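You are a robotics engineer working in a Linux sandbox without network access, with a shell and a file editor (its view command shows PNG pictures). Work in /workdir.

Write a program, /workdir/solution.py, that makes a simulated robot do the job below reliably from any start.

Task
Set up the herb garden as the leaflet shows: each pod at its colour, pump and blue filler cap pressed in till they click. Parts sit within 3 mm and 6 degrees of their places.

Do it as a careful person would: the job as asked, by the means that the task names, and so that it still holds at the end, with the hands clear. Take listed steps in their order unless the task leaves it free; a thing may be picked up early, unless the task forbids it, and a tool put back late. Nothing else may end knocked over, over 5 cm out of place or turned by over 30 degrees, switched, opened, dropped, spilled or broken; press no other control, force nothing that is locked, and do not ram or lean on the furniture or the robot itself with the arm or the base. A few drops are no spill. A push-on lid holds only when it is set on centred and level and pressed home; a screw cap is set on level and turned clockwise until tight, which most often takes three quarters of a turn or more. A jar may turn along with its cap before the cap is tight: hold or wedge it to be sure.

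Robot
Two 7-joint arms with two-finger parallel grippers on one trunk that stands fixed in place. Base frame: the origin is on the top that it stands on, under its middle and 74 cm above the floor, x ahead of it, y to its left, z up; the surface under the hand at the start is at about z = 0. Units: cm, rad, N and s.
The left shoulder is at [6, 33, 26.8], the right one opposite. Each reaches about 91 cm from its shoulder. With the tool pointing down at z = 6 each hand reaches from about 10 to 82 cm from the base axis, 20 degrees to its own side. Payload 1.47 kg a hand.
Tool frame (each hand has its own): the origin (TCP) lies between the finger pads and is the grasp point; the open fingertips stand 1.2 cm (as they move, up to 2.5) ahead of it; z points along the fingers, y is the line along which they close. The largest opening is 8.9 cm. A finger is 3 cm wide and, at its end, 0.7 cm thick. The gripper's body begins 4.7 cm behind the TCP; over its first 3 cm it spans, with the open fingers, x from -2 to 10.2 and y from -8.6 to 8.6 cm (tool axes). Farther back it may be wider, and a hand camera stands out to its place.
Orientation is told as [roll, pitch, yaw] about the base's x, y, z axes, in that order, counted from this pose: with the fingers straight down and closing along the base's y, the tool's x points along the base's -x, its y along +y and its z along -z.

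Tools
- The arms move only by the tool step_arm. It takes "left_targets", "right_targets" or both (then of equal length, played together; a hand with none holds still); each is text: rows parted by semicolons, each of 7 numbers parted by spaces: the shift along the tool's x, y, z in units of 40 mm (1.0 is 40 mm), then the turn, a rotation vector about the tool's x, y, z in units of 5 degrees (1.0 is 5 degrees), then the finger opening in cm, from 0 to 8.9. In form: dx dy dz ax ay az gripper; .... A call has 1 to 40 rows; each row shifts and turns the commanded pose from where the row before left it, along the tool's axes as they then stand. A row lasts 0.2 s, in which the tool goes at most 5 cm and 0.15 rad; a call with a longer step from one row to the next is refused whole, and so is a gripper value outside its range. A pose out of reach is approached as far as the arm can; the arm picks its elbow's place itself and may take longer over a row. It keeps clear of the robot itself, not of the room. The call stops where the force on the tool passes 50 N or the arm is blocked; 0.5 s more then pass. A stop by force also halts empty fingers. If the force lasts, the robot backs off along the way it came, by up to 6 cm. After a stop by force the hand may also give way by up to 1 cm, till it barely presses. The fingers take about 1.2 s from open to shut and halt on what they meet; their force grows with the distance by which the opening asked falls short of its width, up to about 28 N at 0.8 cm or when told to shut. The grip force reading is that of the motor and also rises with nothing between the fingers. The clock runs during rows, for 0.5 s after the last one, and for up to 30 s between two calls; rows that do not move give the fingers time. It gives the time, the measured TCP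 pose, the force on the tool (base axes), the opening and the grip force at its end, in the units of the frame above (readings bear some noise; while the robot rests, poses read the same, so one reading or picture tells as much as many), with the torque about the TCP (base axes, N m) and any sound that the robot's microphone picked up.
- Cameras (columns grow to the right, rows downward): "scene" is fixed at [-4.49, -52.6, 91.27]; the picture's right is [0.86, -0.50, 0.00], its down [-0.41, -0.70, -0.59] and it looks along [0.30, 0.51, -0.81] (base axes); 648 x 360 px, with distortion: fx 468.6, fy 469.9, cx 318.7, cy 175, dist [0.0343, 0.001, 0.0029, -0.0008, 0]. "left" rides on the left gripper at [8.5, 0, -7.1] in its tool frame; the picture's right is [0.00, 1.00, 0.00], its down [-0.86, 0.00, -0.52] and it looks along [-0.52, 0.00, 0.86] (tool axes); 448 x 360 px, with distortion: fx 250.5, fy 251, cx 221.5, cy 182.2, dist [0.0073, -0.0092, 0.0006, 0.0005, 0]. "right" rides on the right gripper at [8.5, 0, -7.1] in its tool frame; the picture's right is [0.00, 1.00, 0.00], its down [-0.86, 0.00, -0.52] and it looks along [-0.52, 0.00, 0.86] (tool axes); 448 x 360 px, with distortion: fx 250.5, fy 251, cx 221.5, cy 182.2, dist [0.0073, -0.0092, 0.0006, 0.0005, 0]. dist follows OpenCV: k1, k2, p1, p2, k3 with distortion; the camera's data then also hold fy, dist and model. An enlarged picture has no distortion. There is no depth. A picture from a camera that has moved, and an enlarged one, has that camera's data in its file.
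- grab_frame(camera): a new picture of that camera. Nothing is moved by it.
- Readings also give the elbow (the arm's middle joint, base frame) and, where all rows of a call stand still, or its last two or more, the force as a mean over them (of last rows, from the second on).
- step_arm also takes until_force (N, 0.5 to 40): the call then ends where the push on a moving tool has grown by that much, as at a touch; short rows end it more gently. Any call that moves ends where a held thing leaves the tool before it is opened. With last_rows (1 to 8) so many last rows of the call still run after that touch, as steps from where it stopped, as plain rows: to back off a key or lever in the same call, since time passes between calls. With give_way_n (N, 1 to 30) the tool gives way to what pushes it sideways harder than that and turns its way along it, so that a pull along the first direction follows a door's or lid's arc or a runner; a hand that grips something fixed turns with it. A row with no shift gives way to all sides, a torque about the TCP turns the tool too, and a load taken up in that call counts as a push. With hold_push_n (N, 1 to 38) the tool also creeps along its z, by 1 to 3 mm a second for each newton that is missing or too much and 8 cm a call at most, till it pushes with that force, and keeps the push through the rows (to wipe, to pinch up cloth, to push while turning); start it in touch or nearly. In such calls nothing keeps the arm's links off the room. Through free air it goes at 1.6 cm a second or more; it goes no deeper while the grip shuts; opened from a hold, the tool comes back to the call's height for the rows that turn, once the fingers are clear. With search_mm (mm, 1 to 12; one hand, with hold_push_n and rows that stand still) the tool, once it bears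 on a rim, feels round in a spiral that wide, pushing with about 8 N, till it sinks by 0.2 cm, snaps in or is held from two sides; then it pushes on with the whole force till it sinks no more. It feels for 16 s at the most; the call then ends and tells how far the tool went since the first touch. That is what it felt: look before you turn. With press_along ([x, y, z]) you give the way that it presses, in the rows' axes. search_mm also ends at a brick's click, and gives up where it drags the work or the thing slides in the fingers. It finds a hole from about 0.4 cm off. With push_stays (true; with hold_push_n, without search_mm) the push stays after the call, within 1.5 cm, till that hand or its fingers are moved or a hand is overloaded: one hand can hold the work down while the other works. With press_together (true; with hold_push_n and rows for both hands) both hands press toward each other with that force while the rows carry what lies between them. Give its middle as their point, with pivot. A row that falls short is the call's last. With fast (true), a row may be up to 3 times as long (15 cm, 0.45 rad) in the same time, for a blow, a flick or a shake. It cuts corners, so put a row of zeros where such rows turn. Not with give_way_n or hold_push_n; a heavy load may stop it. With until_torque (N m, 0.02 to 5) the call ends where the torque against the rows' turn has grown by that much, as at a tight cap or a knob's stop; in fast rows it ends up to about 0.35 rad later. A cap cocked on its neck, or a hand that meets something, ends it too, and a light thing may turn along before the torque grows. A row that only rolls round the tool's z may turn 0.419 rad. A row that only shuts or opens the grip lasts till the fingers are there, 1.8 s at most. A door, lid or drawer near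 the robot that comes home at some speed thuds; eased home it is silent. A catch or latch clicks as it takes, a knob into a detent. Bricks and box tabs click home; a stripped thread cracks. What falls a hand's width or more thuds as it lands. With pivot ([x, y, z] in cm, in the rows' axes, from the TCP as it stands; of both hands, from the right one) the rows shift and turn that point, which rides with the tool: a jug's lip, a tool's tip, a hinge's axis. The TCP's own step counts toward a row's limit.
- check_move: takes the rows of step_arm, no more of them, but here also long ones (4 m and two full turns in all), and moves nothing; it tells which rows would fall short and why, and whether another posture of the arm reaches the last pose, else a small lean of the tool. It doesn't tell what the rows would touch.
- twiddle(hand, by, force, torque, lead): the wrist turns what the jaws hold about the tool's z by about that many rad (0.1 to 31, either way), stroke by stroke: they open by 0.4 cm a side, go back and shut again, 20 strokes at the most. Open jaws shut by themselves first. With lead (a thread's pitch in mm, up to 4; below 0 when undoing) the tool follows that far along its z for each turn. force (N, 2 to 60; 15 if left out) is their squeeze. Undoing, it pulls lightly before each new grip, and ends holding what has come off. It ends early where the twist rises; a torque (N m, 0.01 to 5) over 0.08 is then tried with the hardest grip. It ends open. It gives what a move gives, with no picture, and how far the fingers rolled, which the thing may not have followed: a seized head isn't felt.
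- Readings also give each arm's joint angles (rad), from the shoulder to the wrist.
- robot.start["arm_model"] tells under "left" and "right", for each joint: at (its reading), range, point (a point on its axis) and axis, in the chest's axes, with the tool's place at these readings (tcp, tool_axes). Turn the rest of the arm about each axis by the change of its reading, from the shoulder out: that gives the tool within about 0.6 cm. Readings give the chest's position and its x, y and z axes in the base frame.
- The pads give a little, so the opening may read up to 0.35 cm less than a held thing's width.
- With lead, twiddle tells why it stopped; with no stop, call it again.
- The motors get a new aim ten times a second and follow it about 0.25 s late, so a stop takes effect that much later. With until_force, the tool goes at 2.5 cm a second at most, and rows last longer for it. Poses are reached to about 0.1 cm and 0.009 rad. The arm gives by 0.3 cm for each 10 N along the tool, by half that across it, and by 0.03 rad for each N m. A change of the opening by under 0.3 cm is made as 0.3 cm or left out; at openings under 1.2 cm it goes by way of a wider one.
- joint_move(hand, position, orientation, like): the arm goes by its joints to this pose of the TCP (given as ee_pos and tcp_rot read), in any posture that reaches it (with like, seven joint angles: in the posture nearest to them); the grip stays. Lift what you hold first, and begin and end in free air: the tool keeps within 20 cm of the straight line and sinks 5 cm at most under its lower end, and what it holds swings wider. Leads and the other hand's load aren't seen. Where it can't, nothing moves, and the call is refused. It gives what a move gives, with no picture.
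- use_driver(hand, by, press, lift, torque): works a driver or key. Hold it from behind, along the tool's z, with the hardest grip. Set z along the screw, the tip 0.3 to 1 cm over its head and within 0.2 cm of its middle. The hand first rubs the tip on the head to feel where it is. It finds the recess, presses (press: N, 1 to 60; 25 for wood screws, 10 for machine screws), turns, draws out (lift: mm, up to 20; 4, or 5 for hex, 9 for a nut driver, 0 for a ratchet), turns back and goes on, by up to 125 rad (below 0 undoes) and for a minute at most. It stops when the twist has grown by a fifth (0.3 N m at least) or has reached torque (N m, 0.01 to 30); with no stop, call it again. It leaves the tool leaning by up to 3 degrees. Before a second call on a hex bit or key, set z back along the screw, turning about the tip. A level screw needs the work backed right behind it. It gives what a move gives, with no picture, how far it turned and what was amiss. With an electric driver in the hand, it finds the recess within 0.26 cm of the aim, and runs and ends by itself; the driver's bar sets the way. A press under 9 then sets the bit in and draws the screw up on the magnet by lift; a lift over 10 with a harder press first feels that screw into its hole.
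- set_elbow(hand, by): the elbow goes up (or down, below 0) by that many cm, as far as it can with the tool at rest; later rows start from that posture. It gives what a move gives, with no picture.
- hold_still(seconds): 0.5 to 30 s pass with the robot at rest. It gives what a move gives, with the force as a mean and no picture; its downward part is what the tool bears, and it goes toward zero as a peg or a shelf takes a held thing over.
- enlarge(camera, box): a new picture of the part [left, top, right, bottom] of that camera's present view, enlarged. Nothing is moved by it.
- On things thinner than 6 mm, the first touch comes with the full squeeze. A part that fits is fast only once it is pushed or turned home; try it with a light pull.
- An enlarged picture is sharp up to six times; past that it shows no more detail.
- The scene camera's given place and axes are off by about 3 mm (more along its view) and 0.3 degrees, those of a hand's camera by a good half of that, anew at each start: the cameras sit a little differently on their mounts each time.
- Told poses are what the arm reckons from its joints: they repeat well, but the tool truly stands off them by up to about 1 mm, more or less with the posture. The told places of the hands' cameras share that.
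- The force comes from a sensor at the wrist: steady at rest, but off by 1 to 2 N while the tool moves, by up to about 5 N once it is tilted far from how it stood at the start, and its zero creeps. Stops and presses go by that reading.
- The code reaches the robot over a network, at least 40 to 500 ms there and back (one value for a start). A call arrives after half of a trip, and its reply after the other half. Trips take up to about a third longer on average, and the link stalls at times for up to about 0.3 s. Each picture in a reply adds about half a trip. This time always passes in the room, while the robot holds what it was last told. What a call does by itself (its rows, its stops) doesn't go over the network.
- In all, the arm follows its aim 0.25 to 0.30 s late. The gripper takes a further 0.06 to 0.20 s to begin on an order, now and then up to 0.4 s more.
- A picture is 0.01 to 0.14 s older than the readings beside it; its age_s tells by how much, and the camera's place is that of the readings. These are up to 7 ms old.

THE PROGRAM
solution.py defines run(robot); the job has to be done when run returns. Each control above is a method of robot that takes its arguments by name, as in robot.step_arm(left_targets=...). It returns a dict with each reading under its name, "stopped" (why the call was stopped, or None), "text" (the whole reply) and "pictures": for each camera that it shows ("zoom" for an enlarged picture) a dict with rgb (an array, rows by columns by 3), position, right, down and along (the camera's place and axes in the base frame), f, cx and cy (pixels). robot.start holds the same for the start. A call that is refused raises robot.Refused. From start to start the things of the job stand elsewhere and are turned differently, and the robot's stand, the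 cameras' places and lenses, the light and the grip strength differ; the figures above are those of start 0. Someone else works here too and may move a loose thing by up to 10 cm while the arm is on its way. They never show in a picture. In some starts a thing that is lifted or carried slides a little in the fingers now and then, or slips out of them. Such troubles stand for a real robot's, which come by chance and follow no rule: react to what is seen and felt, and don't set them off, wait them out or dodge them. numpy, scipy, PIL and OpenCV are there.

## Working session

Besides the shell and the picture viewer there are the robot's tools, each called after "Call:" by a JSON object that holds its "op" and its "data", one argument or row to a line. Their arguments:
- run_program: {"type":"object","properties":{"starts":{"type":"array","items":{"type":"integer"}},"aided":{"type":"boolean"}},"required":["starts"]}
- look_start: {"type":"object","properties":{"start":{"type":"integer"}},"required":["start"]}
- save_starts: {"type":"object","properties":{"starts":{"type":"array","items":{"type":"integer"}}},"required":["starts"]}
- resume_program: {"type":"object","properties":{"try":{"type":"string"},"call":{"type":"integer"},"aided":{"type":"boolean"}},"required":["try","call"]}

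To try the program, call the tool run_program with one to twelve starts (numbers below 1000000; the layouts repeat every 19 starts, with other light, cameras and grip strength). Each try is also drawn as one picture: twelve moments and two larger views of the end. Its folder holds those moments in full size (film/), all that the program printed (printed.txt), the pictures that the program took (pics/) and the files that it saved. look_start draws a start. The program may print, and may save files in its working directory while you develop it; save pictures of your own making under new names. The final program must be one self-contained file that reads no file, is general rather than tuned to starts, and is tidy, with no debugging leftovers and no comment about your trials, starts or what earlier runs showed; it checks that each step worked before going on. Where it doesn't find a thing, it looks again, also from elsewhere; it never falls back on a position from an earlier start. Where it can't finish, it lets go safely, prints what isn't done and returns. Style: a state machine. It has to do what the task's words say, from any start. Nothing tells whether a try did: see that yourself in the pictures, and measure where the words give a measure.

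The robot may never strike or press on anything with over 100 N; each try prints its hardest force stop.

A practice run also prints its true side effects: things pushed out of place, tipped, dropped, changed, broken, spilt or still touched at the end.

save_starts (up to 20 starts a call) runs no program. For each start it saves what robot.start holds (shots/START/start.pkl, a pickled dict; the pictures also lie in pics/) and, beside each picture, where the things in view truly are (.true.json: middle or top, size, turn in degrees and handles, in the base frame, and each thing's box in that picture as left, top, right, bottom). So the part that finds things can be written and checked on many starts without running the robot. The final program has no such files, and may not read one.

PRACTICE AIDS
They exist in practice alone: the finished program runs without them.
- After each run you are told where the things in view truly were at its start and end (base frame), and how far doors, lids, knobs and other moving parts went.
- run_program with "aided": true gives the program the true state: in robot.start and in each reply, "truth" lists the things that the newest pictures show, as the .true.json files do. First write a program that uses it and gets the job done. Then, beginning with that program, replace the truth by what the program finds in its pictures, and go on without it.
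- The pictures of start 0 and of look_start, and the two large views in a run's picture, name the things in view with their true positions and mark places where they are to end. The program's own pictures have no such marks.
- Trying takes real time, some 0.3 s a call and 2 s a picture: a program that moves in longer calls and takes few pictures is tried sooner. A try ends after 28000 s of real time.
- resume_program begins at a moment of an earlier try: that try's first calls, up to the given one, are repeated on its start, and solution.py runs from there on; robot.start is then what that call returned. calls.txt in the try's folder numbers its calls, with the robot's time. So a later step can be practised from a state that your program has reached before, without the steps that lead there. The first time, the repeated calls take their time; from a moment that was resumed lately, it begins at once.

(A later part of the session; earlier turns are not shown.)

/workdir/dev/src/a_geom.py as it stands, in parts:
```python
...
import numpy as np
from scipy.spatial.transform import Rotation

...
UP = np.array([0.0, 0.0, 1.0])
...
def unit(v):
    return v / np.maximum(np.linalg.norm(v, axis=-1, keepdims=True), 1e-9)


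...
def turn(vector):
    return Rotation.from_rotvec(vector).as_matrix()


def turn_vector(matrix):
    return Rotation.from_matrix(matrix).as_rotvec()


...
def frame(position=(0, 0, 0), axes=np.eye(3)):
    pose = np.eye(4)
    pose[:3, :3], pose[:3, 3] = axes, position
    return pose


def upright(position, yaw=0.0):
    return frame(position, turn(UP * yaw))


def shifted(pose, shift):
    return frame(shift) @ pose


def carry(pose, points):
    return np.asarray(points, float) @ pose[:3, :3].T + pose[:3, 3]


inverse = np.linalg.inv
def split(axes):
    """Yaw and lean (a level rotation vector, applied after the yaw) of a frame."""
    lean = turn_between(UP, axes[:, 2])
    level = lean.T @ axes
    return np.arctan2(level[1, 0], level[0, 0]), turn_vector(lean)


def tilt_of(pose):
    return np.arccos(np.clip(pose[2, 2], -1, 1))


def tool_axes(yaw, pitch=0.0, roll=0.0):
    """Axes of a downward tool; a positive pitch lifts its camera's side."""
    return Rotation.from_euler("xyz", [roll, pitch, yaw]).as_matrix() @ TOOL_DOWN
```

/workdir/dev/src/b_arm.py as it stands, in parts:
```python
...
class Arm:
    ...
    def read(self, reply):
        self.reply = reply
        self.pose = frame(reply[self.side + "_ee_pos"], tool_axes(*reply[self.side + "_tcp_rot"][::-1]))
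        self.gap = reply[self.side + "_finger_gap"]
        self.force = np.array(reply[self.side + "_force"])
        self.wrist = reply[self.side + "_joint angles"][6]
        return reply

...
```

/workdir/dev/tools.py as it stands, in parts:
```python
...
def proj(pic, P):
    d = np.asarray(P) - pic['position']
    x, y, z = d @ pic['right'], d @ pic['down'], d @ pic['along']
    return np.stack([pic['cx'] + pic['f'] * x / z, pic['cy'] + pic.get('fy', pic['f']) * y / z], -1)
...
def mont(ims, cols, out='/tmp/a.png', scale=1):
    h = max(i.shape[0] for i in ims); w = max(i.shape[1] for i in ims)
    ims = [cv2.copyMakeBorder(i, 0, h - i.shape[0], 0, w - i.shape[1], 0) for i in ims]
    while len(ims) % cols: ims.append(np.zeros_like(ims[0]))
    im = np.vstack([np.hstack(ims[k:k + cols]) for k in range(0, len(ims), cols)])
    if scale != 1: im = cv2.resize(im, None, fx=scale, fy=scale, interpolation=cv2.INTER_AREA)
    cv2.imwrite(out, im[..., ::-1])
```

View /tmp/a.png

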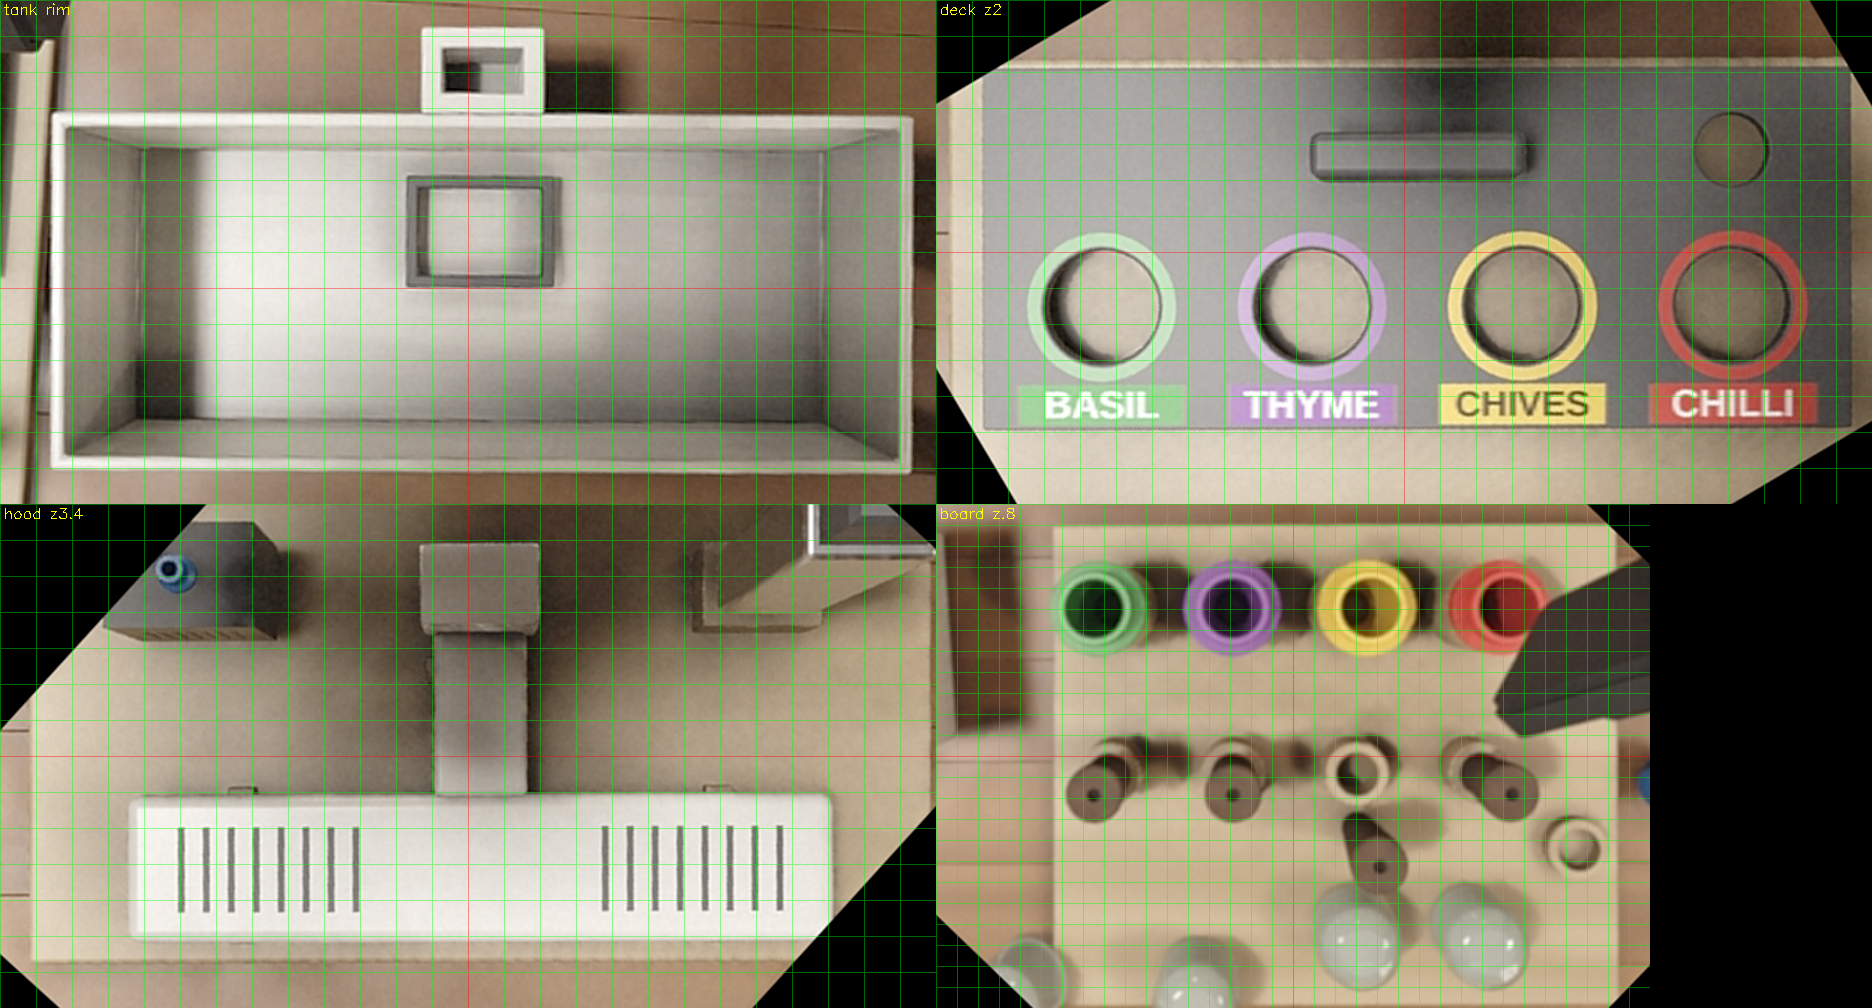

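View /tmp/b.png

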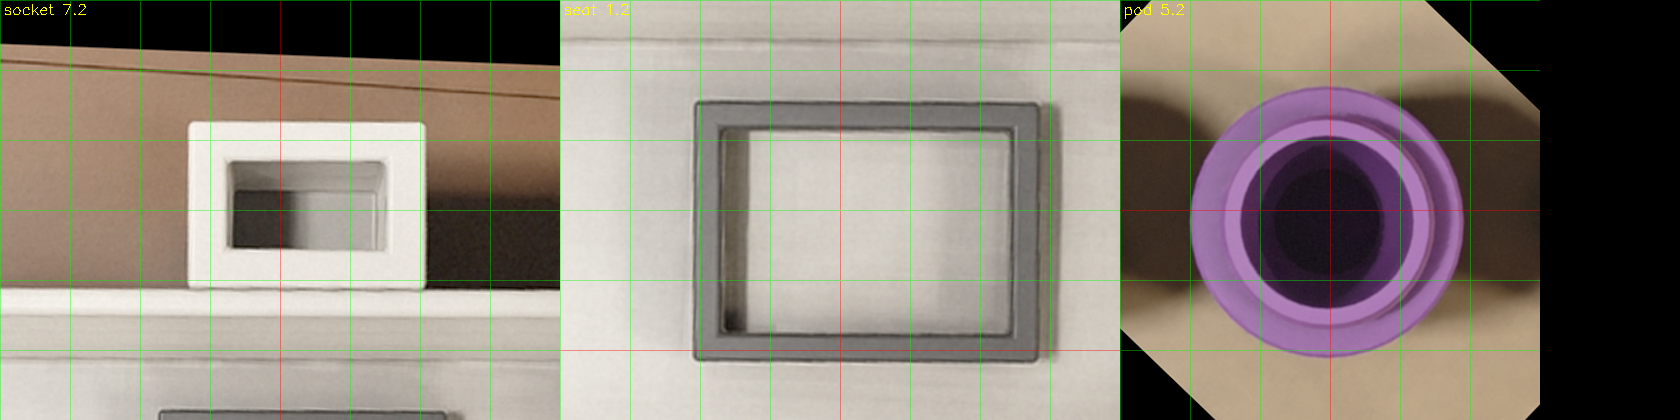

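```bash
cd /workdir
python3 - <<'EOF'
exec(open('/workdir/dev/tools.py').read())
from collections import defaultdict
D=defaultdict(list)
def add(n,pic,P):
    uv=proj(pic,np.array(P)).round().astype(int); h,w=pic['rgb'].shape[:2]
    if not((uv>=0).all() and (uv[:,0]<w).all() and (uv[:,1]<h).all()): return
    c=np.median(pic['rgb'][uv[:,1],uv[:,0]],0)+8; l=np.log(c)
    D[n].append([l[0]-l[2],l[1]-(l[0]+l[2])/2,c.mean()-8])
A=np.linspace(0,6.28,16)
def ring(c,r,z): return np.stack([c[0]+r*np.cos(A),c[1]+r*np.sin(A),z+0*A],1)
for st in list(range(10)):
    for s in pickle.load(open(f'runs/006_start{st}/shots.pkl','rb')):
        p=s['pic']
        if s['tag']=='pump': continue
        l=np.log(np.median(p['rgb'].reshape(-1,3),0)+8); D['median '+s['tag']].append([l[0]-l[2],l[1]-(l[0]+l[2])/2,np.exp(l).mean()-8])
        for t in s['truth']:
            n,c=t['name'],t['centre']; T=upright([*c[:2],0],np.radians(t['yaw']))
            if s['tag']=='board':
                if 'pod' in n: add(n,p,ring(c,1.65,4.9))
                if 'cone' in n: add('cone',p,ring(c,0.75,5.4))
                if 'dome' in n: add('dome',p,ring(c,1.0,3.2))
                if 'purple' in n: add('board',p,carry(T,ring([2.8,-3.6],0.5,.8)));add('table',p,carry(T,ring([2.8,7],0.5,0)))
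            if s['tag']=='tray':
                if 'hood' in n: add('hood',p,carry(T,ring([0,-3.5],1,2.9)))
                if 'deck' in n:
                    add('deck',p,carry(T,ring([-7,3],1,2)))
                    for k,x in zip('gpyr',(-8.7,-2.9,2.9,8.7)): add('ring '+k,p,carry(T,ring([x,-1.6],1.83,2)))
            if s['tag']=='tank' and 'tank' in n: add('tank',p,carry(T,ring([5,-1.2],2,.4)))
for n,v in D.items():
    v=np.array(v); print('%-18s'%n,'warm',np.percentile(v[:,0],[0,10,50,90,100]).round(2),'green',np.percentile(v[:,1],[0,50,100]).round(2),'L',np.percentile(v[:,2],[0,50,100]).round())
for st in range(19):
    s=pickle.load(open(f'shots/{st}/start.pkl','rb'))
    if st%5==0:
      for h in ('left','right'):
        T=frame(s[h+'_ee_pos'],tool_axes(*s[h+'_tcp_rot'][::-1])); p=s['pictures'][h]
        M=inverse(T)@frame(p['position'],np.array([p['right'],p['down'],p['along']]).T); print(M[:3,3].round(2),M[:3,2].round(4),M[:3,0].round(4))
EOF
```

```text
median board       warm [0.43 0.46 0.55 0.61 0.63] green [-0.01  0.02  0.04] L [ 87. 100. 121.]
green basil pod    warm [-0.03  0.03  0.09  0.2   0.26] green [0.23 0.36 0.53] L [ 90. 104. 124.]
cone               warm [0.3  0.33 0.47 0.55 0.67] green [-0.06 -0.01  0.01] L [50. 62. 83.]
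dome               warm [-0.04 -0.01  0.07  0.14  0.21] green [0.02 0.04 0.07] L [131. 149. 196.]
purple thyme pod   warm [-0.24 -0.16 -0.07  0.1   0.13] green [-0.57 -0.43 -0.18] L [ 88. 100. 142.]
board              warm [0.24 0.28 0.4  0.47 0.51] green [0.02 0.04 0.07] L [ 94. 129. 154.]
table              warm [0.56 0.58 0.73 0.82 0.85] green [-0.03  0.01  0.04] L [ 72.  83. 100.]
yellow chives pod  warm [0.62 0.68 1.03 1.15 1.18] green [0.15 0.31 0.38] L [121. 135. 159.]
red chilli pod     warm [0.72 0.82 1.13 1.35 1.36] green [-0.5  -0.34 -0.24] L [ 72.  86. 128.]
median tray        warm [0.33 0.34 0.44 0.55 0.56] green [-0.02  0.    0.02] L [ 94. 105. 125.]
deck               warm [-0.07 -0.03  0.02  0.08  0.15] green [-0.03 -0.01  0.02] L [ 34. 121. 138.]
ring g             warm [-0.04 -0.01  0.05  0.13  0.16] green [0.05 0.2  0.34] L [ 49. 149. 186.]
ring p             warm [-0.12 -0.1  -0.05  0.12  0.12] green [-0.31 -0.22 -0.07] L [ 18. 138. 177.]
ring y             warm [0.27 0.29 0.61 0.85 0.92] green [0.04 0.17 0.26] L [ 60. 126. 218.]
ring r             warm [0.23 0.33 0.51 0.75 0.82] green [-0.35 -0.19 -0.06] L [ 47.  82. 160.]
hood               warm [0.   0.01 0.06 0.1  0.1 ] green [-0.01  0.    0.02] L [169. 201. 235.]
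median tank        warm [0.31 0.39 0.46 0.49 0.52] green [-0.01  0.02  0.04] L [ 83.  93. 104.]
tank               warm [0.   0.04 0.1  0.25 0.38] green [-0.02  0.01  0.04] L [ 43. 114. 207.]
[ 8.58 -0.06 -7.02] [-5.165e-01 -3.000e-04  8.563e-01] [0.0011 1.     0.0011]
[ 8.49 -0.01 -7.01] [-0.516  -0.0009  0.8566] [3.0e-04 1.0e+00 1.3e-03]
[ 8.55 -0.06 -7.04] [-5.167e-01 -2.000e-04  8.561e-01] [-3.e-04  1.e+00 -1.e-04]
[ 8.53 -0.01 -7.03] [-5.176e-01 -2.000e-04  8.556e-01] [0.e+00 1.e+00 3.e-04]
[ 8.56 -0.05 -7.04] [-5.172e-01  6.000e-04  8.559e-01] [ 1.e-04  1.e+00 -6.e-04]
[ 8.57  0.   -6.99] [-0.5177  0.0014  0.8555] [ 3.0e-04  1.0e+00 -1.5e-03]
[ 8.57 -0.09 -7.03] [-0.5152 -0.0014  0.8571] [2.0e-04 1.0e+00 1.9e-03]
[ 8.52 -0.02 -7.01] [-0.516  -0.0019  0.8565] [-3.e-04  1.e+00  2.e-03]
```

```bash
cd /workdir; python3 - <<'EOF'
exec(open('/workdir/dev/tools.py').read())
S=pickle.load(open('/workdir/runs/007_start12/shots.pkl','rb'))
for side in ('left','right'):
    V=[]
    for s in S:
        if s['side']!=side: continue
        p=s['pic']; M=inverse(s['tool'])@frame(p['position'],np.array([p['right'],p['down'],p['along']]).T)
        V.append([*M[:3,3],*M[:3,2],M[0,0]])
    V=np.array(V); print(side,np.median(V,0).round(4),V.std(0).round(4))
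EOF
sed -i 's/^from scipy.spatial.transform import Rotation/from scipy.spatial import ConvexHull\nfrom scipy.spatial.transform import Rotation/' dev/src/a_geom.py
cat > dev/src/c_shapes.py <<'EOF'


# ---------------------------------------------------------------- shapes of the things

MOST_PLANES = 14


def spaced(a, b, step):
    count = max(int(np.linalg.norm(np.subtract(b, a)) / step), 2)
    return np.linspace(a, b, 2 * count + 1)[1::2]


def circle(radius, z, count, centre=(0, 0)):
    angles = np.arange(count) * 2 * np.pi / count
    return np.stack([centre[0] + radius * np.cos(angles), centre[1] + radius * np.sin(angles), np.full(count, z)], 1)


class Shape:
    """A thing as convex solids, with the edges and the colours that a camera sees on it."""

    def __init__(self, step=0.3):
        self.step = step
        self.planes = np.zeros((0, MOST_PLANES, 4))
        self.skin = np.zeros((0, 3))
        self.hulls = []
        self.points, self.tangents = np.zeros((0, 3)), np.zeros((0, 3))
        self.patches = {}

    def solid(self, planes, skin, hull):
        padding = np.tile(planes[-1], (MOST_PLANES - len(planes), 1))
        self.planes = np.concatenate([self.planes, [np.vstack([planes, padding])]])
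        self.skin = np.vstack([self.skin, skin])
        if hull is not None:
            self.hulls.append(hull)
        return self

    def box(self, xs, ys, zs, bevel=0.0, outline=True):
        low, high = np.array([xs, ys, zs], float).T
        planes = np.vstack([np.c_[np.eye(3), -high], np.c_[-np.eye(3), low]])
        counts = np.ceil((high - low) / max(2 * self.step, 0.7)).astype(int) + 1
        grid = np.array(list(itertools.product(*map(np.linspace, low, high, counts))))
        skin = grid[(np.isclose(grid, low) | np.isclose(grid, high)).any(1)]
        signs = np.array(list(itertools.product((-1, 1), repeat=3)))
        ball = unit(np.array([p for p in itertools.product((0, 1), repeat=3) if any(p)], float))
        hull = (low + high) / 2 + signs[:, None] * ((high - low) / 2 - bevel + bevel * ball)
        return self.solid(planes, skin, hull.reshape(-1, 3) if outline else None)

    def turned(self, profile, centre=(0, 0), outline=True):
        """A convex solid of revolution through the (radius, z) pairs of the profile."""
        radii, heights = np.array(profile, float).T
        slope = (radii[-1] - radii[0]) / (heights[-1] - heights[0]) if len(profile) == 2 else 0.0
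        foot = radii[0] if len(profile) == 2 else radii.max()
        sides = circle(1, -slope, MOST_PLANES - 2)
        offsets = slope * heights[0] - 0.97 * foot - sides[:, :2] @ centre
        planes = np.vstack([np.c_[sides, offsets], [0, 0, 1, -heights[-1]], [0, 0, -1, heights[0]]])
        skin = [circle(np.interp(z, heights, radii), z, 16, centre) for z in np.linspace(heights[0], heights[-1], 4)]
        hull = np.vstack([circle(r, z, 36, centre) for r, z in profile])
        return self.solid(planes, np.vstack(skin), hull if outline else None)

    def edge(self, points, tangents):
        self.points = np.vstack([self.points, points])
        self.tangents = np.vstack([self.tangents, unit(np.broadcast_to(tangents, np.shape(points)))])
        return self

    def line(self, a, b, step=None):
        return self.edge(spaced(a, b, step or self.step), np.subtract(b, a))

    def rectangle(self, xs, ys, z, step=None):
        corners = [(xs[0], ys[0], z), (xs[1], ys[0], z), (xs[1], ys[1], z), (xs[0], ys[1], z)]
        for a, b in zip(corners, corners[1:] + corners[:1]):
            self.line(a, b, step)
        return self

    def ring(self, radius, z, centre=(0, 0), step=None):
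        count = max(int(2 * np.pi * radius / (step or self.step)), 8)
        return self.edge(circle(radius, z, count, centre), np.cross(UP, circle(1, 0, count)))

    def patch(self, colour, points):
        self.patches[colour] = np.vstack([self.patches.get(colour, np.zeros((0, 3))), points])
        return self

    def add(self, other, pose=np.eye(4)):
        self.planes = np.concatenate([self.planes, other.planes @ inverse(pose)])
        self.skin = np.vstack([self.skin, carry(pose, other.skin)])
        self.hulls += [carry(pose, hull) for hull in other.hulls]
        self.edge(carry(pose, other.points), other.tangents @ pose[:3, :3].T)
        for colour, points in other.patches.items():
            self.patch(colour, carry(pose, points))
        return self

    def heights(self, points):
        """How far each point is outside each face of each solid."""
        return (points @ self.planes[..., :3].reshape(-1, 3).T).reshape(len(points), -1, MOST_PLANES) + self.planes[..., 3]

    def distance(self, points):
        return self.heights(points).max(2).min(1)

    def hides(self, points, eye, margin):
        """Which points the solids, grown by the margin, hide from the eye."""
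        start = self.heights(points) - margin
        slope = self.heights(eye[None]) - margin - start
        crossing = -start / np.where(np.abs(slope) < 1e-9, 1e-9, slope)
        enters = np.where(slope < 0, crossing, 0).max(2)
        leaves = np.where(slope >= 0, crossing, 1).min(2)
        return (np.maximum(enters, 0) < np.minimum(leaves, 1)).any(1)


def span(half, middle=0.0):
    return middle - half, middle + half


def grid(xs, ys, zs):
    return np.array(list(itertools.product(np.atleast_1d(xs), np.atleast_1d(ys), np.atleast_1d(zs))), float)


BOARD_TOP = 0.8
TANK_TOP = 7.2
SEAT = np.array([0.0, 1.8, 0.3])
SOCKET_Y = 6.2
DECK_THICKNESS = 0.4
HOLES = {"green": (-8.7, -1.6), "purple": (-2.9, -1.6), "yellow": (2.9, -1.6), "red": (8.7, -1.6)}
FILLER = (8.7, 2.7)
HANDLE_Y = 2.6
LAMP_Y = -7.8


def tank_shape():
    """Origin under the middle of the trough; the post's socket is toward +y."""
    shape = Shape(0.8)
    for side in (-1, 1):
        shape.box(span(12), span(0.2, side * 4.8), (0, TANK_TOP), outline=False)
        shape.box(span(0.2, side * 11.8), span(5), (0, TANK_TOP), outline=False)
    shape.box(span(12), span(5), (0, SEAT[2]), outline=False)
    shape.box(span(1.7), span(1.2, SOCKET_Y), (4.0, TANK_TOP), outline=False)
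    shape.hulls.append(Shape().box(span(12), span(5), (0, TANK_TOP), bevel=0.1).hulls[0])
    shape.rectangle(span(12), span(5), TANK_TOP).rectangle(span(11.62), span(4.62), TANK_TOP)
    shape.rectangle(span(1.7), span(1.2, SOCKET_Y), TANK_TOP, 0.3)
    shape.rectangle(span(1.14), span(0.64, SOCKET_Y), TANK_TOP, 0.2)
    shape.rectangle(span(2.45), span(1.85, SEAT[1]), 1.2, 0.4).rectangle(span(2.05), span(1.45, SEAT[1]), 1.2, 0.4)
    shape.patch("white", grid(np.linspace(-11, 11, 8), (-4.8, 4.8), TANK_TOP))
    return shape.patch("white", grid((-1.4, -0.5, 0.5, 1.4), (5.3, 7.1), TANK_TOP))


def pump_shape():
    """Origin under the body; the grille faces -y."""
    shape = Shape().box(span(2), span(1.4), (0, 4.4), bevel=0.15).turned([(0.3, 4.4), (0.3, 5.2)])
    shape.patch("dark", grid((-1.5, 0, 1.5), (-1.41, 1.41), (0.5, 3.8)))
    shape.patch("dark", grid((-2.01, 2.01), (-0.8, 0.8), (0.8, 2.2, 3.6)))
    shape.patch("dark", grid((-1.5, 1.5), (-0.8, 0.8), (-0.01, 4.41)))
    return shape.patch("blue", np.vstack([circle(0.31, 4.85, 6), circle(0.25, 5.21, 4)]))


def deck_shape():
    """Origin on the underside of the plate, where it meets the tank's rim."""
    top = DECK_THICKNESS
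    shape = Shape(0.6).box(span(12), span(5), (0, top), bevel=0.05)
    shape.box(span(11.5), span(4.5), (-0.6, 0), outline=False)
    shape.box(span(2.8), span(0.6, HANDLE_Y), (top, 2.9), outline=False)
    shape.ring(1.0, top, FILLER, 0.3)
    for colour, (x, y) in HOLES.items():
        shape.ring(2.05, top, (x, y), 0.4).ring(1.6, top, (x, y), 0.4).rectangle(span(2.3, x), (-4.92, -3.76), top)
        shape.patch(colour, circle(1.83, top, 10, (x, y)))
    return shape.patch("grey", grid((-11, -8, -5, 5, 6.5, 11), (1.5, 4.2), top))


def pod_shape(colour):
    shape = Shape().turned([(1.13, 0), (1.5, 2.7)]).turned([(2, 2.7), (2, 3.7)]).turned([(1.52, 3.7), (1.52, 4.3)])
    shape.ring(1.25, 4.3)
    return shape.patch(colour, np.vstack([circle(1.8, 3.71, 12), circle(1.38, 4.31, 8), circle(2.0, 3.2, 12)]))


def cone_shape():
    shape = Shape().turned([(0.83, 0), (1.18, 4.6)]).ring(0.28, 4.6).ring(1.18, 4.6)
    return shape.patch("peat", np.vstack([circle(0.75, 4.61, 10), circle(1.12, 3.6, 8), circle(0.98, 1.8, 8)]))


def dome_shape():
    shape = Shape().turned([(2, 0), (2, 1.9), (1.9, 2.3), (1.6, 2.7), (1.0, 2.95), (0.3, 3.0)])
    return shape.patch("glass", np.vstack([circle(1.2, 3.01, 10), circle(2.0, 1.3, 12), circle(1.2, -0.01, 10)]))


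def cap_shape():
    shape = Shape(0.2).turned([(0.95, 0), (0.95, 0.6)]).turned([(1.38, 0.6), (1.38, 2.0)])
    return shape.patch("blue", np.vstack([circle(0.8, 2.01, 8), circle(1.4, 1.3, 12), circle(0.6, -0.01, 6)]))


def post_shape():
    shape = Shape(0.4).box(span(1.4), span(0.9), (2.2, 12.2), bevel=0.15)
    for heights in ((0, 2.2), (12.2, 14.4)):
        shape.box(span(1.1), span(0.6), heights, bevel=0.1)
    shape.rectangle(span(1.4), span(0.9), 12.2)
    return shape.patch("grey", np.vstack([grid((-0.6, 0.6), (-0.61, 0.61), 13.3), grid((-0.6, 0, 0.6), 0, 14.41)]))


def hood_shape():
    """Origin under the middle of its socket; the lamp lies toward -y."""
    shape = Shape(0.5).box(span(10), span(2, LAMP_Y), (0, 1.4), bevel=0.35)
    shape.box(span(1.3), (LAMP_Y + 1.9, -1.1), (0, 1.4), bevel=0.15).box(span(1.7), span(1.2), (0, 2.9), bevel=0.1)
    for x in 3.55 + 0.71 * np.arange(8):
        for side in (-1, 1):
            shape.line((side * x, LAMP_Y - 1.2, 1.4), (side * x, LAMP_Y + 1.2, 1.4), 1.0) if False else None
    shape.patch("white", grid((-9.3, -2, 0, 2, 9.3), (LAMP_Y - 1, LAMP_Y + 1), 1.41))
    return shape.patch("white", np.vstack([grid(0, (-5, -3), 1.41), grid((-1, 1), 0, 2.91)]))


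def finger_tip(gap):
    """How far the fingertips stand ahead of the TCP; the linkage draws them back as it opens."""
    return np.interp(gap, (0, 2, 4, 6, 7.5, 8.9), (2.5, 2.55, 2.45, 2.15, 1.75, 1.2))


def hand_shape(gap):
    """The gripper, its camera and the wrist in the tool's frame."""
    shape, tip = Shape(0.2), finger_tip(gap)
    for side in (-1, 1):
        for half_width, inner, outer, low, high in ((1.5, 0, 0.7, 3.7, 0), (1.5, 0.7, 1.4, 5, 1.1),
                                                    (1.3, 0, 2.2, 6, 4), (0.8, 0, 4.6, 8.5, 5.5)):
            ys = sorted((side * (gap / 2 + inner), side * (gap / 2 + outer)))
            shape.box(span(half_width), ys, (tip - low, tip - high), outline=False)
    shape.step = 0.6
    shape.box(span(2.4), span(5.3), (-9, -4.6), outline=False).box(span(3.8), span(5.3), (-15.5, -9), outline=False)
    shape.box((7.6, 10.6), span(1.4), (-10, -6.4), outline=False).box((3, 8), span(0.6), (-13, -9), outline=False)
    return shape.turned([(5.5, -30), (5.5, -15.5)], outline=False)
EOF
cat > dev/src/d_vision.py <<'EOF'


# ---------------------------------------------------------------- seeing

# Ranges of warmth (log red/blue), greenness (log green over the other two) and brightness.
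COLOURS = {
    "green": ((-0.3, 0.42), (0.12, 2), (15, 255)),
    "purple": ((-0.6, 0.28), (-2, -0.11), (12, 255)),
    "yellow": ((0.36, 3), (0.11, 2), (25, 255)),
    "red": ((0.33, 3), (-2, -0.13), (15, 255)),
    "blue": ((-3, -0.25), (-0.2, 0.6), (8, 255)),
    "white": ((-0.2, 0.27), (-0.08, 0.08), (105, 300)),
    "glass": ((-0.2, 0.24), (-0.01, 0.13), (45, 300)),
    "grey": ((-0.22, 0.2), (-0.08, 0.08), (-50, 190)),
    "dark": ((-0.25, 0.25), (-0.08, 0.08), (-50, 125)),
    "peat": ((0.15, 0.8), (-0.12, 0.03), (-50, 92)),
    "board": ((0.2, 0.58), (0.0, 0.12), (70, 300)),
}
COLOUR_SOFTNESS = (0.04, 0.015, 7.0)
ANGLE_BINS = 12


def sample(image, pixels):
    pixels = pixels.astype(np.float32).reshape(-1, pixels.shape[-2], 2)
    return cv2.remap(image, pixels, None, cv2.INTER_LINEAR)


class View:
    """A picture without distortion, the place it was taken from, and what stood in its way."""

    def __init__(self, rgb, camera, focal, centre, blockers):
        self.rgb, self.camera, self.focal, self.centre, self.blockers = rgb, camera, focal, np.array(centre), blockers
        self.eye = camera[:3, 3]
        self.size = np.array(rgb.shape[1::-1])
        self.likeness = {}
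        lab = cv2.GaussianBlur(cv2.cvtColor(rgb.astype(np.float32) / 255, cv2.COLOR_RGB2Lab), (0, 0), 0.9)
        gain = 50 / (cv2.GaussianBlur(lab[..., :1], (0, 0), 4)[..., None] + 15) * [1, 1.6, 1.6]
        dx, dy = (cv2.Sobel(lab, cv2.CV_32F, *order) / 8 * gain for order in ((1, 0), (0, 1)))
        self.structure = np.stack([(dx * dx).sum(2), (dx * dy).sum(2), (dy * dy).sum(2)], 2).astype(np.float32)
        self.grain = 0.5 + 1.5 * np.sqrt(np.percentile(self.structure[..., 0] + self.structure[..., 2], 35))

    def reduced(self, factor):
        size = np.round(self.size / max(factor, 1)).astype(int)
        scale = size / self.size
        return View(cv2.resize(self.rgb, tuple(size), interpolation=cv2.INTER_AREA), self.camera,
                    self.focal * scale.mean(), (self.centre + 0.5) * scale - 0.5, self.blockers)

    def project(self, points):
        local = (points - self.eye) @ self.camera[:3, :3]
        depth = np.maximum(local[..., 2:], 1e-3)
        return self.centre + self.focal * local[..., :2] / depth, depth[..., 0]

    def point_at(self, pixel, z):
        ray = self.camera[:3, :3] @ [*(np.subtract(pixel, self.centre) / self.focal), 1]
        return self.eye + ray * (z - self.eye[2]) / min(ray[2], -1e-3)

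    def shows(self, points):
        pixels, _ = self.project(points)
        shown = ((pixels > 2) & (pixels < self.size - 3)).all(1)
        if len(self.blockers.planes):
            shown[shown] = ~self.blockers.hides(points[shown], self.eye, 0.08)
        return shown

    def colour(self, name):
        """How well each pixel matches a colour, from 0 to 1."""
        if name not in self.likeness:
            smooth = cv2.GaussianBlur(self.rgb.astype(np.float32), (0, 0), 0.8)
            red, green, blue = np.moveaxis(np.log(smooth + 8), 2, 0)
            like = 1.0
            for value, (low, high), soft in zip((red - blue, green - (red + blue) / 2, smooth.mean(2)),
                                                COLOURS[name], COLOUR_SOFTNESS):
                like = like * (0.5 + 0.5 * np.tanh(np.minimum(value - low, high - value) / soft / 2))
            self.likeness[name] = like.astype(np.float32)
        return self.likeness[name]

    def edge_strength(self, structure, nx, ny):
        """How strongly the picture changes along a normal and not across it."""
        xx, xy, yy = np.moveaxis(structure, -1, 0)
        along = np.maximum(xx * nx * nx + 2 * xy * nx * ny + yy * ny * ny, 0)
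        return np.maximum(np.sqrt(along) - np.sqrt(np.maximum(xx + yy - along, 0)), 0)

    def clearness(self, strength):
        return strength ** 2 / (strength ** 2 + self.grain ** 2)


def edges_seen(shape, pose, view):
    """Points on the shape's lines and outlines that it turns to the camera, with their normals in the picture."""
    points, tangents = [shape.points], [shape.tangents]
    for hull in shape.hulls:
        pixels, _ = view.project(carry(pose, hull))
        loop = hull[cv2.convexHull(pixels.astype(np.float32), returnPoints=False)[:, 0]]
        sides = np.roll(loop, -1, 0) - loop
        lengths = np.linalg.norm(sides, axis=1)
        ends = np.cumsum(lengths)
        marks = np.arange(shape.step / 2, ends[-1], shape.step)
        k = np.searchsorted(ends, marks)
        points.append(loop[k] + sides[k] * (1 - (ends[k] - marks) / lengths[k])[:, None])
        tangents.append(unit(sides[k]))
    points, tangents = np.vstack(points), np.vstack(tangents)
    facing = ~shape.hides(points, carry(inverse(pose), view.eye), -0.07)
    points, tangents = carry(pose, points[facing]), tangents[facing] @ pose[:3, :3].T
    pixels, depth = view.project(points)
    along = (view.project(points + 0.01 * tangents)[0] - pixels) * depth[:, None] / view.focal / 0.01
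    keep = np.linalg.norm(along, axis=1) > 0.25
    return points[keep], unit(along[keep][:, ::-1] * [1, -1])


def patches_seen(shape, pose, view):
    eye = carry(inverse(pose), view.eye)
    return {colour: carry(pose, points[~shape.hides(points, eye, -0.07)]) for colour, points in shape.patches.items()}


def match(shape, poses, view, reach, count):
    """Slide the shape, from each pose, up to reach cm over the picture; return the best placings."""
    pixel_size = np.linalg.norm(poses[0][:3, 3] - view.eye) / view.focal
    small = view.reduced(max(0.45 * shape.step, 0.14) / pixel_size)
    margin = int(reach / pixel_size * small.focal / view.focal) + 1
    angles = np.arange(ANGLE_BINS) * np.pi / ANGLE_BINS
    layers = [small.clearness(small.edge_strength(small.structure, np.cos(a), np.sin(a)) / 2) for a in angles]
    layers = np.array(layers + [small.colour(colour) for colour in shape.patches], np.float32)
    layers = np.pad(layers, ((0, 0), (2 * margin + 1,) * 2, (2 * margin + 1,) * 2))
    windows = np.lib.stride_tricks.sliding_window_view(layers, (2 * margin + 1,) * 2, axis=(1, 2))

    def mean_over(points, layer):
        corner = np.round(small.project(points)[0]).astype(int) + margin + 1
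        inside = ((corner >= 0) & (corner < windows.shape[:0:-1][2:])).all(1)
        layer = np.broadcast_to(layer, len(points))
        return windows[layer[inside], corner[inside, 1], corner[inside, 0]].sum(0) / max(len(points), 1)

    found = []
    for pose in poses:
        points, normals = edges_seen(shape, pose, small)
        bins = np.round(np.arctan2(normals[:, 1], normals[:, 0]) / np.pi * ANGLE_BINS).astype(int) % ANGLE_BINS
        score = mean_over(points, bins)
        for k, points in enumerate(patches_seen(shape, pose, small).values()):
            score = score + 0.5 * mean_over(points, ANGLE_BINS + k) / len(shape.patches)
        row, column = np.unravel_index(score.argmax(), score.shape)
        middle = carry(pose, shape.skin.mean(0))
        moved = small.point_at(small.project(middle)[0] + [column - margin, row - margin], middle[2])
        found.append((score[row, column], shifted(pose, moved - middle)))
    return [pose for _, pose in sorted(found, key=lambda pair: -pair[0])[:count]]


def edge_offsets(shape, pose, view, spread):
    """For each visible edge point: where it is, how it bears on the picture, how far off an edge lies, how surely."""
    points, normals = edges_seen(shape, pose, view)
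    shown = view.shows(points)
    points, normals = points[shown], normals[shown]
    if not len(points):
        return points, points, np.zeros(0), np.zeros(0)
    pixels, depth = view.project(points)
    pixel_size = depth[:, None] / view.focal
    spread = np.maximum(spread, 0.8 * pixel_size)
    reach = int(np.median(2.5 * spread / pixel_size)) + 2
    steps = np.arange(-reach, reach + 1)
    structure = sample(view.structure, pixels[:, None] + steps[:, None] * normals[:, None])
    strength = view.edge_strength(structure, normals[:, :1], normals[:, 1:])
    before, here, after = strength[:, :-2], strength[:, 1:-1], strength[:, 2:]
    peaks = (here > before) & (here >= after)
    offsets = (steps[1:-1] + peaks * (after - before) / np.maximum(4 * here - 2 * before - 2 * after, 1e-6)) * pixel_size
    weights = peaks * view.clearness(here) * np.exp(-0.5 * (offsets / spread) ** 2)
    pulls = weights * np.sqrt(here) + 1e-9
    slant = ((pixels - view.centre) * normals).sum(1) / view.focal
    bearing = np.c_[normals, -slant] @ view.camera[:3, :3].T
    return points, bearing, (pulls * offsets).sum(1) / pulls.sum(1), weights.max(1)


def refine(shape, pose, views, doubt, axes=np.eye(3), spreads=(0.25, 0.15, 0.1, 0.06, 0.04, 0.03)):
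    """Pull the pose onto the edges in the views. doubt: how far it may shift (cm) and turn (rad) along the axes."""
    local_middle = shape.skin.mean(0)
    basis = np.kron(np.eye(2), axes)
    stiffness = basis @ np.diag(1 / np.square(doubt)) @ basis.T
    start = pose
    for spread in np.repeat(spreads, 2):
        middle = carry(pose, local_middle)
        gone = np.r_[middle - carry(start, local_middle), turn_vector(pose[:3, :3] @ start[:3, :3].T)]
        normal, pull = stiffness.copy(), -stiffness @ gone
        for view in views:
            points, bearing, offsets, weights = edge_offsets(shape, pose, view, spread)
            jacobian = np.c_[bearing, np.cross(points - middle, bearing)]
            weights = weights * min(1, 40 / max(len(points), 1)) / (0.03 + 0.3 * spread) ** 2
            normal += jacobian.T @ (jacobian * weights[:, None])
            pull += jacobian.T @ (offsets * weights)
        step = np.linalg.solve(normal, pull)
        pose = frame(middle + step[:3], turn(step[3:])) @ frame(-middle) @ pose
    return pose


def rate(shape, pose, views):
    """The share of the visible edges that the views bear out, and how well the colours agree."""
    edges = np.concatenate([edge_offsets(shape, pose, view, 0.06)[3] for view in views])
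    colours = {}
    for view in views:
        for colour, points in patches_seen(shape, pose, view).items():
            points = points[view.shows(points)]
            if len(points):
                colours.setdefault(colour, []).extend(sample(view.colour(colour), view.project(points)[0])[0])
    return edges.sum() / max(len(edges), 20), np.mean([np.mean(v) for v in colours.values()] or [0])
EOF
cat > dev/vt.py <<'EOF'
import pickle, time, glob
for _f in ('a_geom','b_arm','c_shapes','d_vision'): exec(open(f'/workdir/dev/src/{_f}.py').read())
_s=open('/workdir/dev/tools.py').read().split('\n',2)[2]; exec(_s)
def mkview(s, off=(0,0,0), block=True):
    p=s['pic']; C=frame(p['position']+s['tool'][:3,:3]@np.array(off),np.array([p['right'],p['down'],p['along']]).T)
    b=Shape()
    if block: b.add(hand_shape(s['gap']),s['tool']); b.planes=b.planes[:8]
    return View(p['rgb'],C,p['f'],(p['cx'],p['cy']),b)
def overlay(view, items, k=2, label='', gamma=0.8):
    im=cv2.resize((255*(view.rgb/255.)**gamma).astype(np.uint8),None,fx=k,fy=k,interpolation=cv2.INTER_CUBIC)
    for shape,pose in items:
        pts,_,off,w=edge_offsets(shape,pose,view,0.06)
        if not len(pts): continue
        for (u,v),ww in zip((view.project(pts)[0]+0.5)*k-0.5,w):
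            cv2.circle(im,(int(round(u*16)),int(round(v*16))),20,(0,255,0) if ww>0.4 else (255,0,0),-1,cv2.LINE_AA,4)
    cv2.putText(im,label,(3,16),0,0.55,(255,255,0),2)
    return im
def desc(T):
    y,l=split(T[:3,:3]); return '%s yaw %.1f tilt %.1f'%(T[:3,3].round(2),np.degrees(y),np.degrees(tilt_of(T)))
EOF
python3 - <<'EOF'
exec(open('/workdir/dev/vt.py').read())
S=pickle.load(open('/workdir/runs/007_start12/shots.pkl','rb'))
def P(c,yaw,loc): 
    T=upright([*c,0],np.radians(yaw)); return T@frame(loc)
ims=[]
for i,sh,T in [(1,tank_shape(),P((36.3,1.4),-88,(0,-1.2,0))),(4,deck_shape(),P((40,29.6),-92,(0,0,1.6))),(5,hood_shape(),P((24.9,30.1),-92,(0,4.3,1.5))),
   (10,pump_shape(),P((29.7,37.9),-92,(0,0,.8))),(15,post_shape(),P((29.3,21.9),-92,(0,0,.8))),(30,pod_shape('purple'),P((36.4,-24.4),-92,(0,0,.9))),
   (35,cone_shape(),P((29,-18.6),-92,(0,0,.8))),(40,dome_shape(),P((21.2,-29.6),-92,(0,0,.8)))]:
    v=mkview(S[i]); t=time.time()
    T1=match(sh,[T],v,1.0,1)[0]; t1=time.time()
    T2=refine(sh,T1,[v],[1,1,.5,1e-3,1e-3,.1])
    print(S[i]['tag'],(T2[:3,3]-T[:3,3]).round(2),np.round(rate(sh,T2,[v]),2),round(v.grain,2),round(t1-t,2),round(time.time()-t1,2))
    ims.append(overlay(v,[(sh,T2)],1.25))
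mont(ims,4)
EOF
```

```text
left [ 8.5778e+00 -4.9800e-02 -7.0324e+00 -5.1740e-01 -3.0000e-04  8.5570e-01
 -1.7000e-03] [0.0144 0.0166 0.014  0.0008 0.0015 0.0005 0.0007]
right [ 8.5102e+00 -1.4800e-02 -6.9951e+00 -5.1730e-01 -1.9000e-03  8.5580e-01
 -1.5000e-03] [0.018  0.0189 0.0146 0.0008 0.0011 0.0005 0.0006]
seat [-0.1  -0.35 -0.05] [0.91 0.98] 0.98 0.0 0.02
deck [ 0.12 -0.35  0.23] [0.77 0.98] 1.25 0.0 0.04
hood [ 0.37 -0.34  0.69] [0.74 0.76] 1.28 0.0 0.01
hover [0.31 0.41 0.08] [0.78 0.64] 1.25 0.0 0.02
hover [ 0.1   0.43 -0.25] [0.79 0.6 ] 1.08 0.0 0.02
hover [-0.14 -0.19 -0.43] [0.8 1. ] 0.99 0.0 0.02
hover [ 0.05  0.03 -0.26] [0.87 0.82] 0.84 0.0 0.01
hover [-0.21  0.   -0.43] [0.7  0.56] 0.85 0.0 0.01
```

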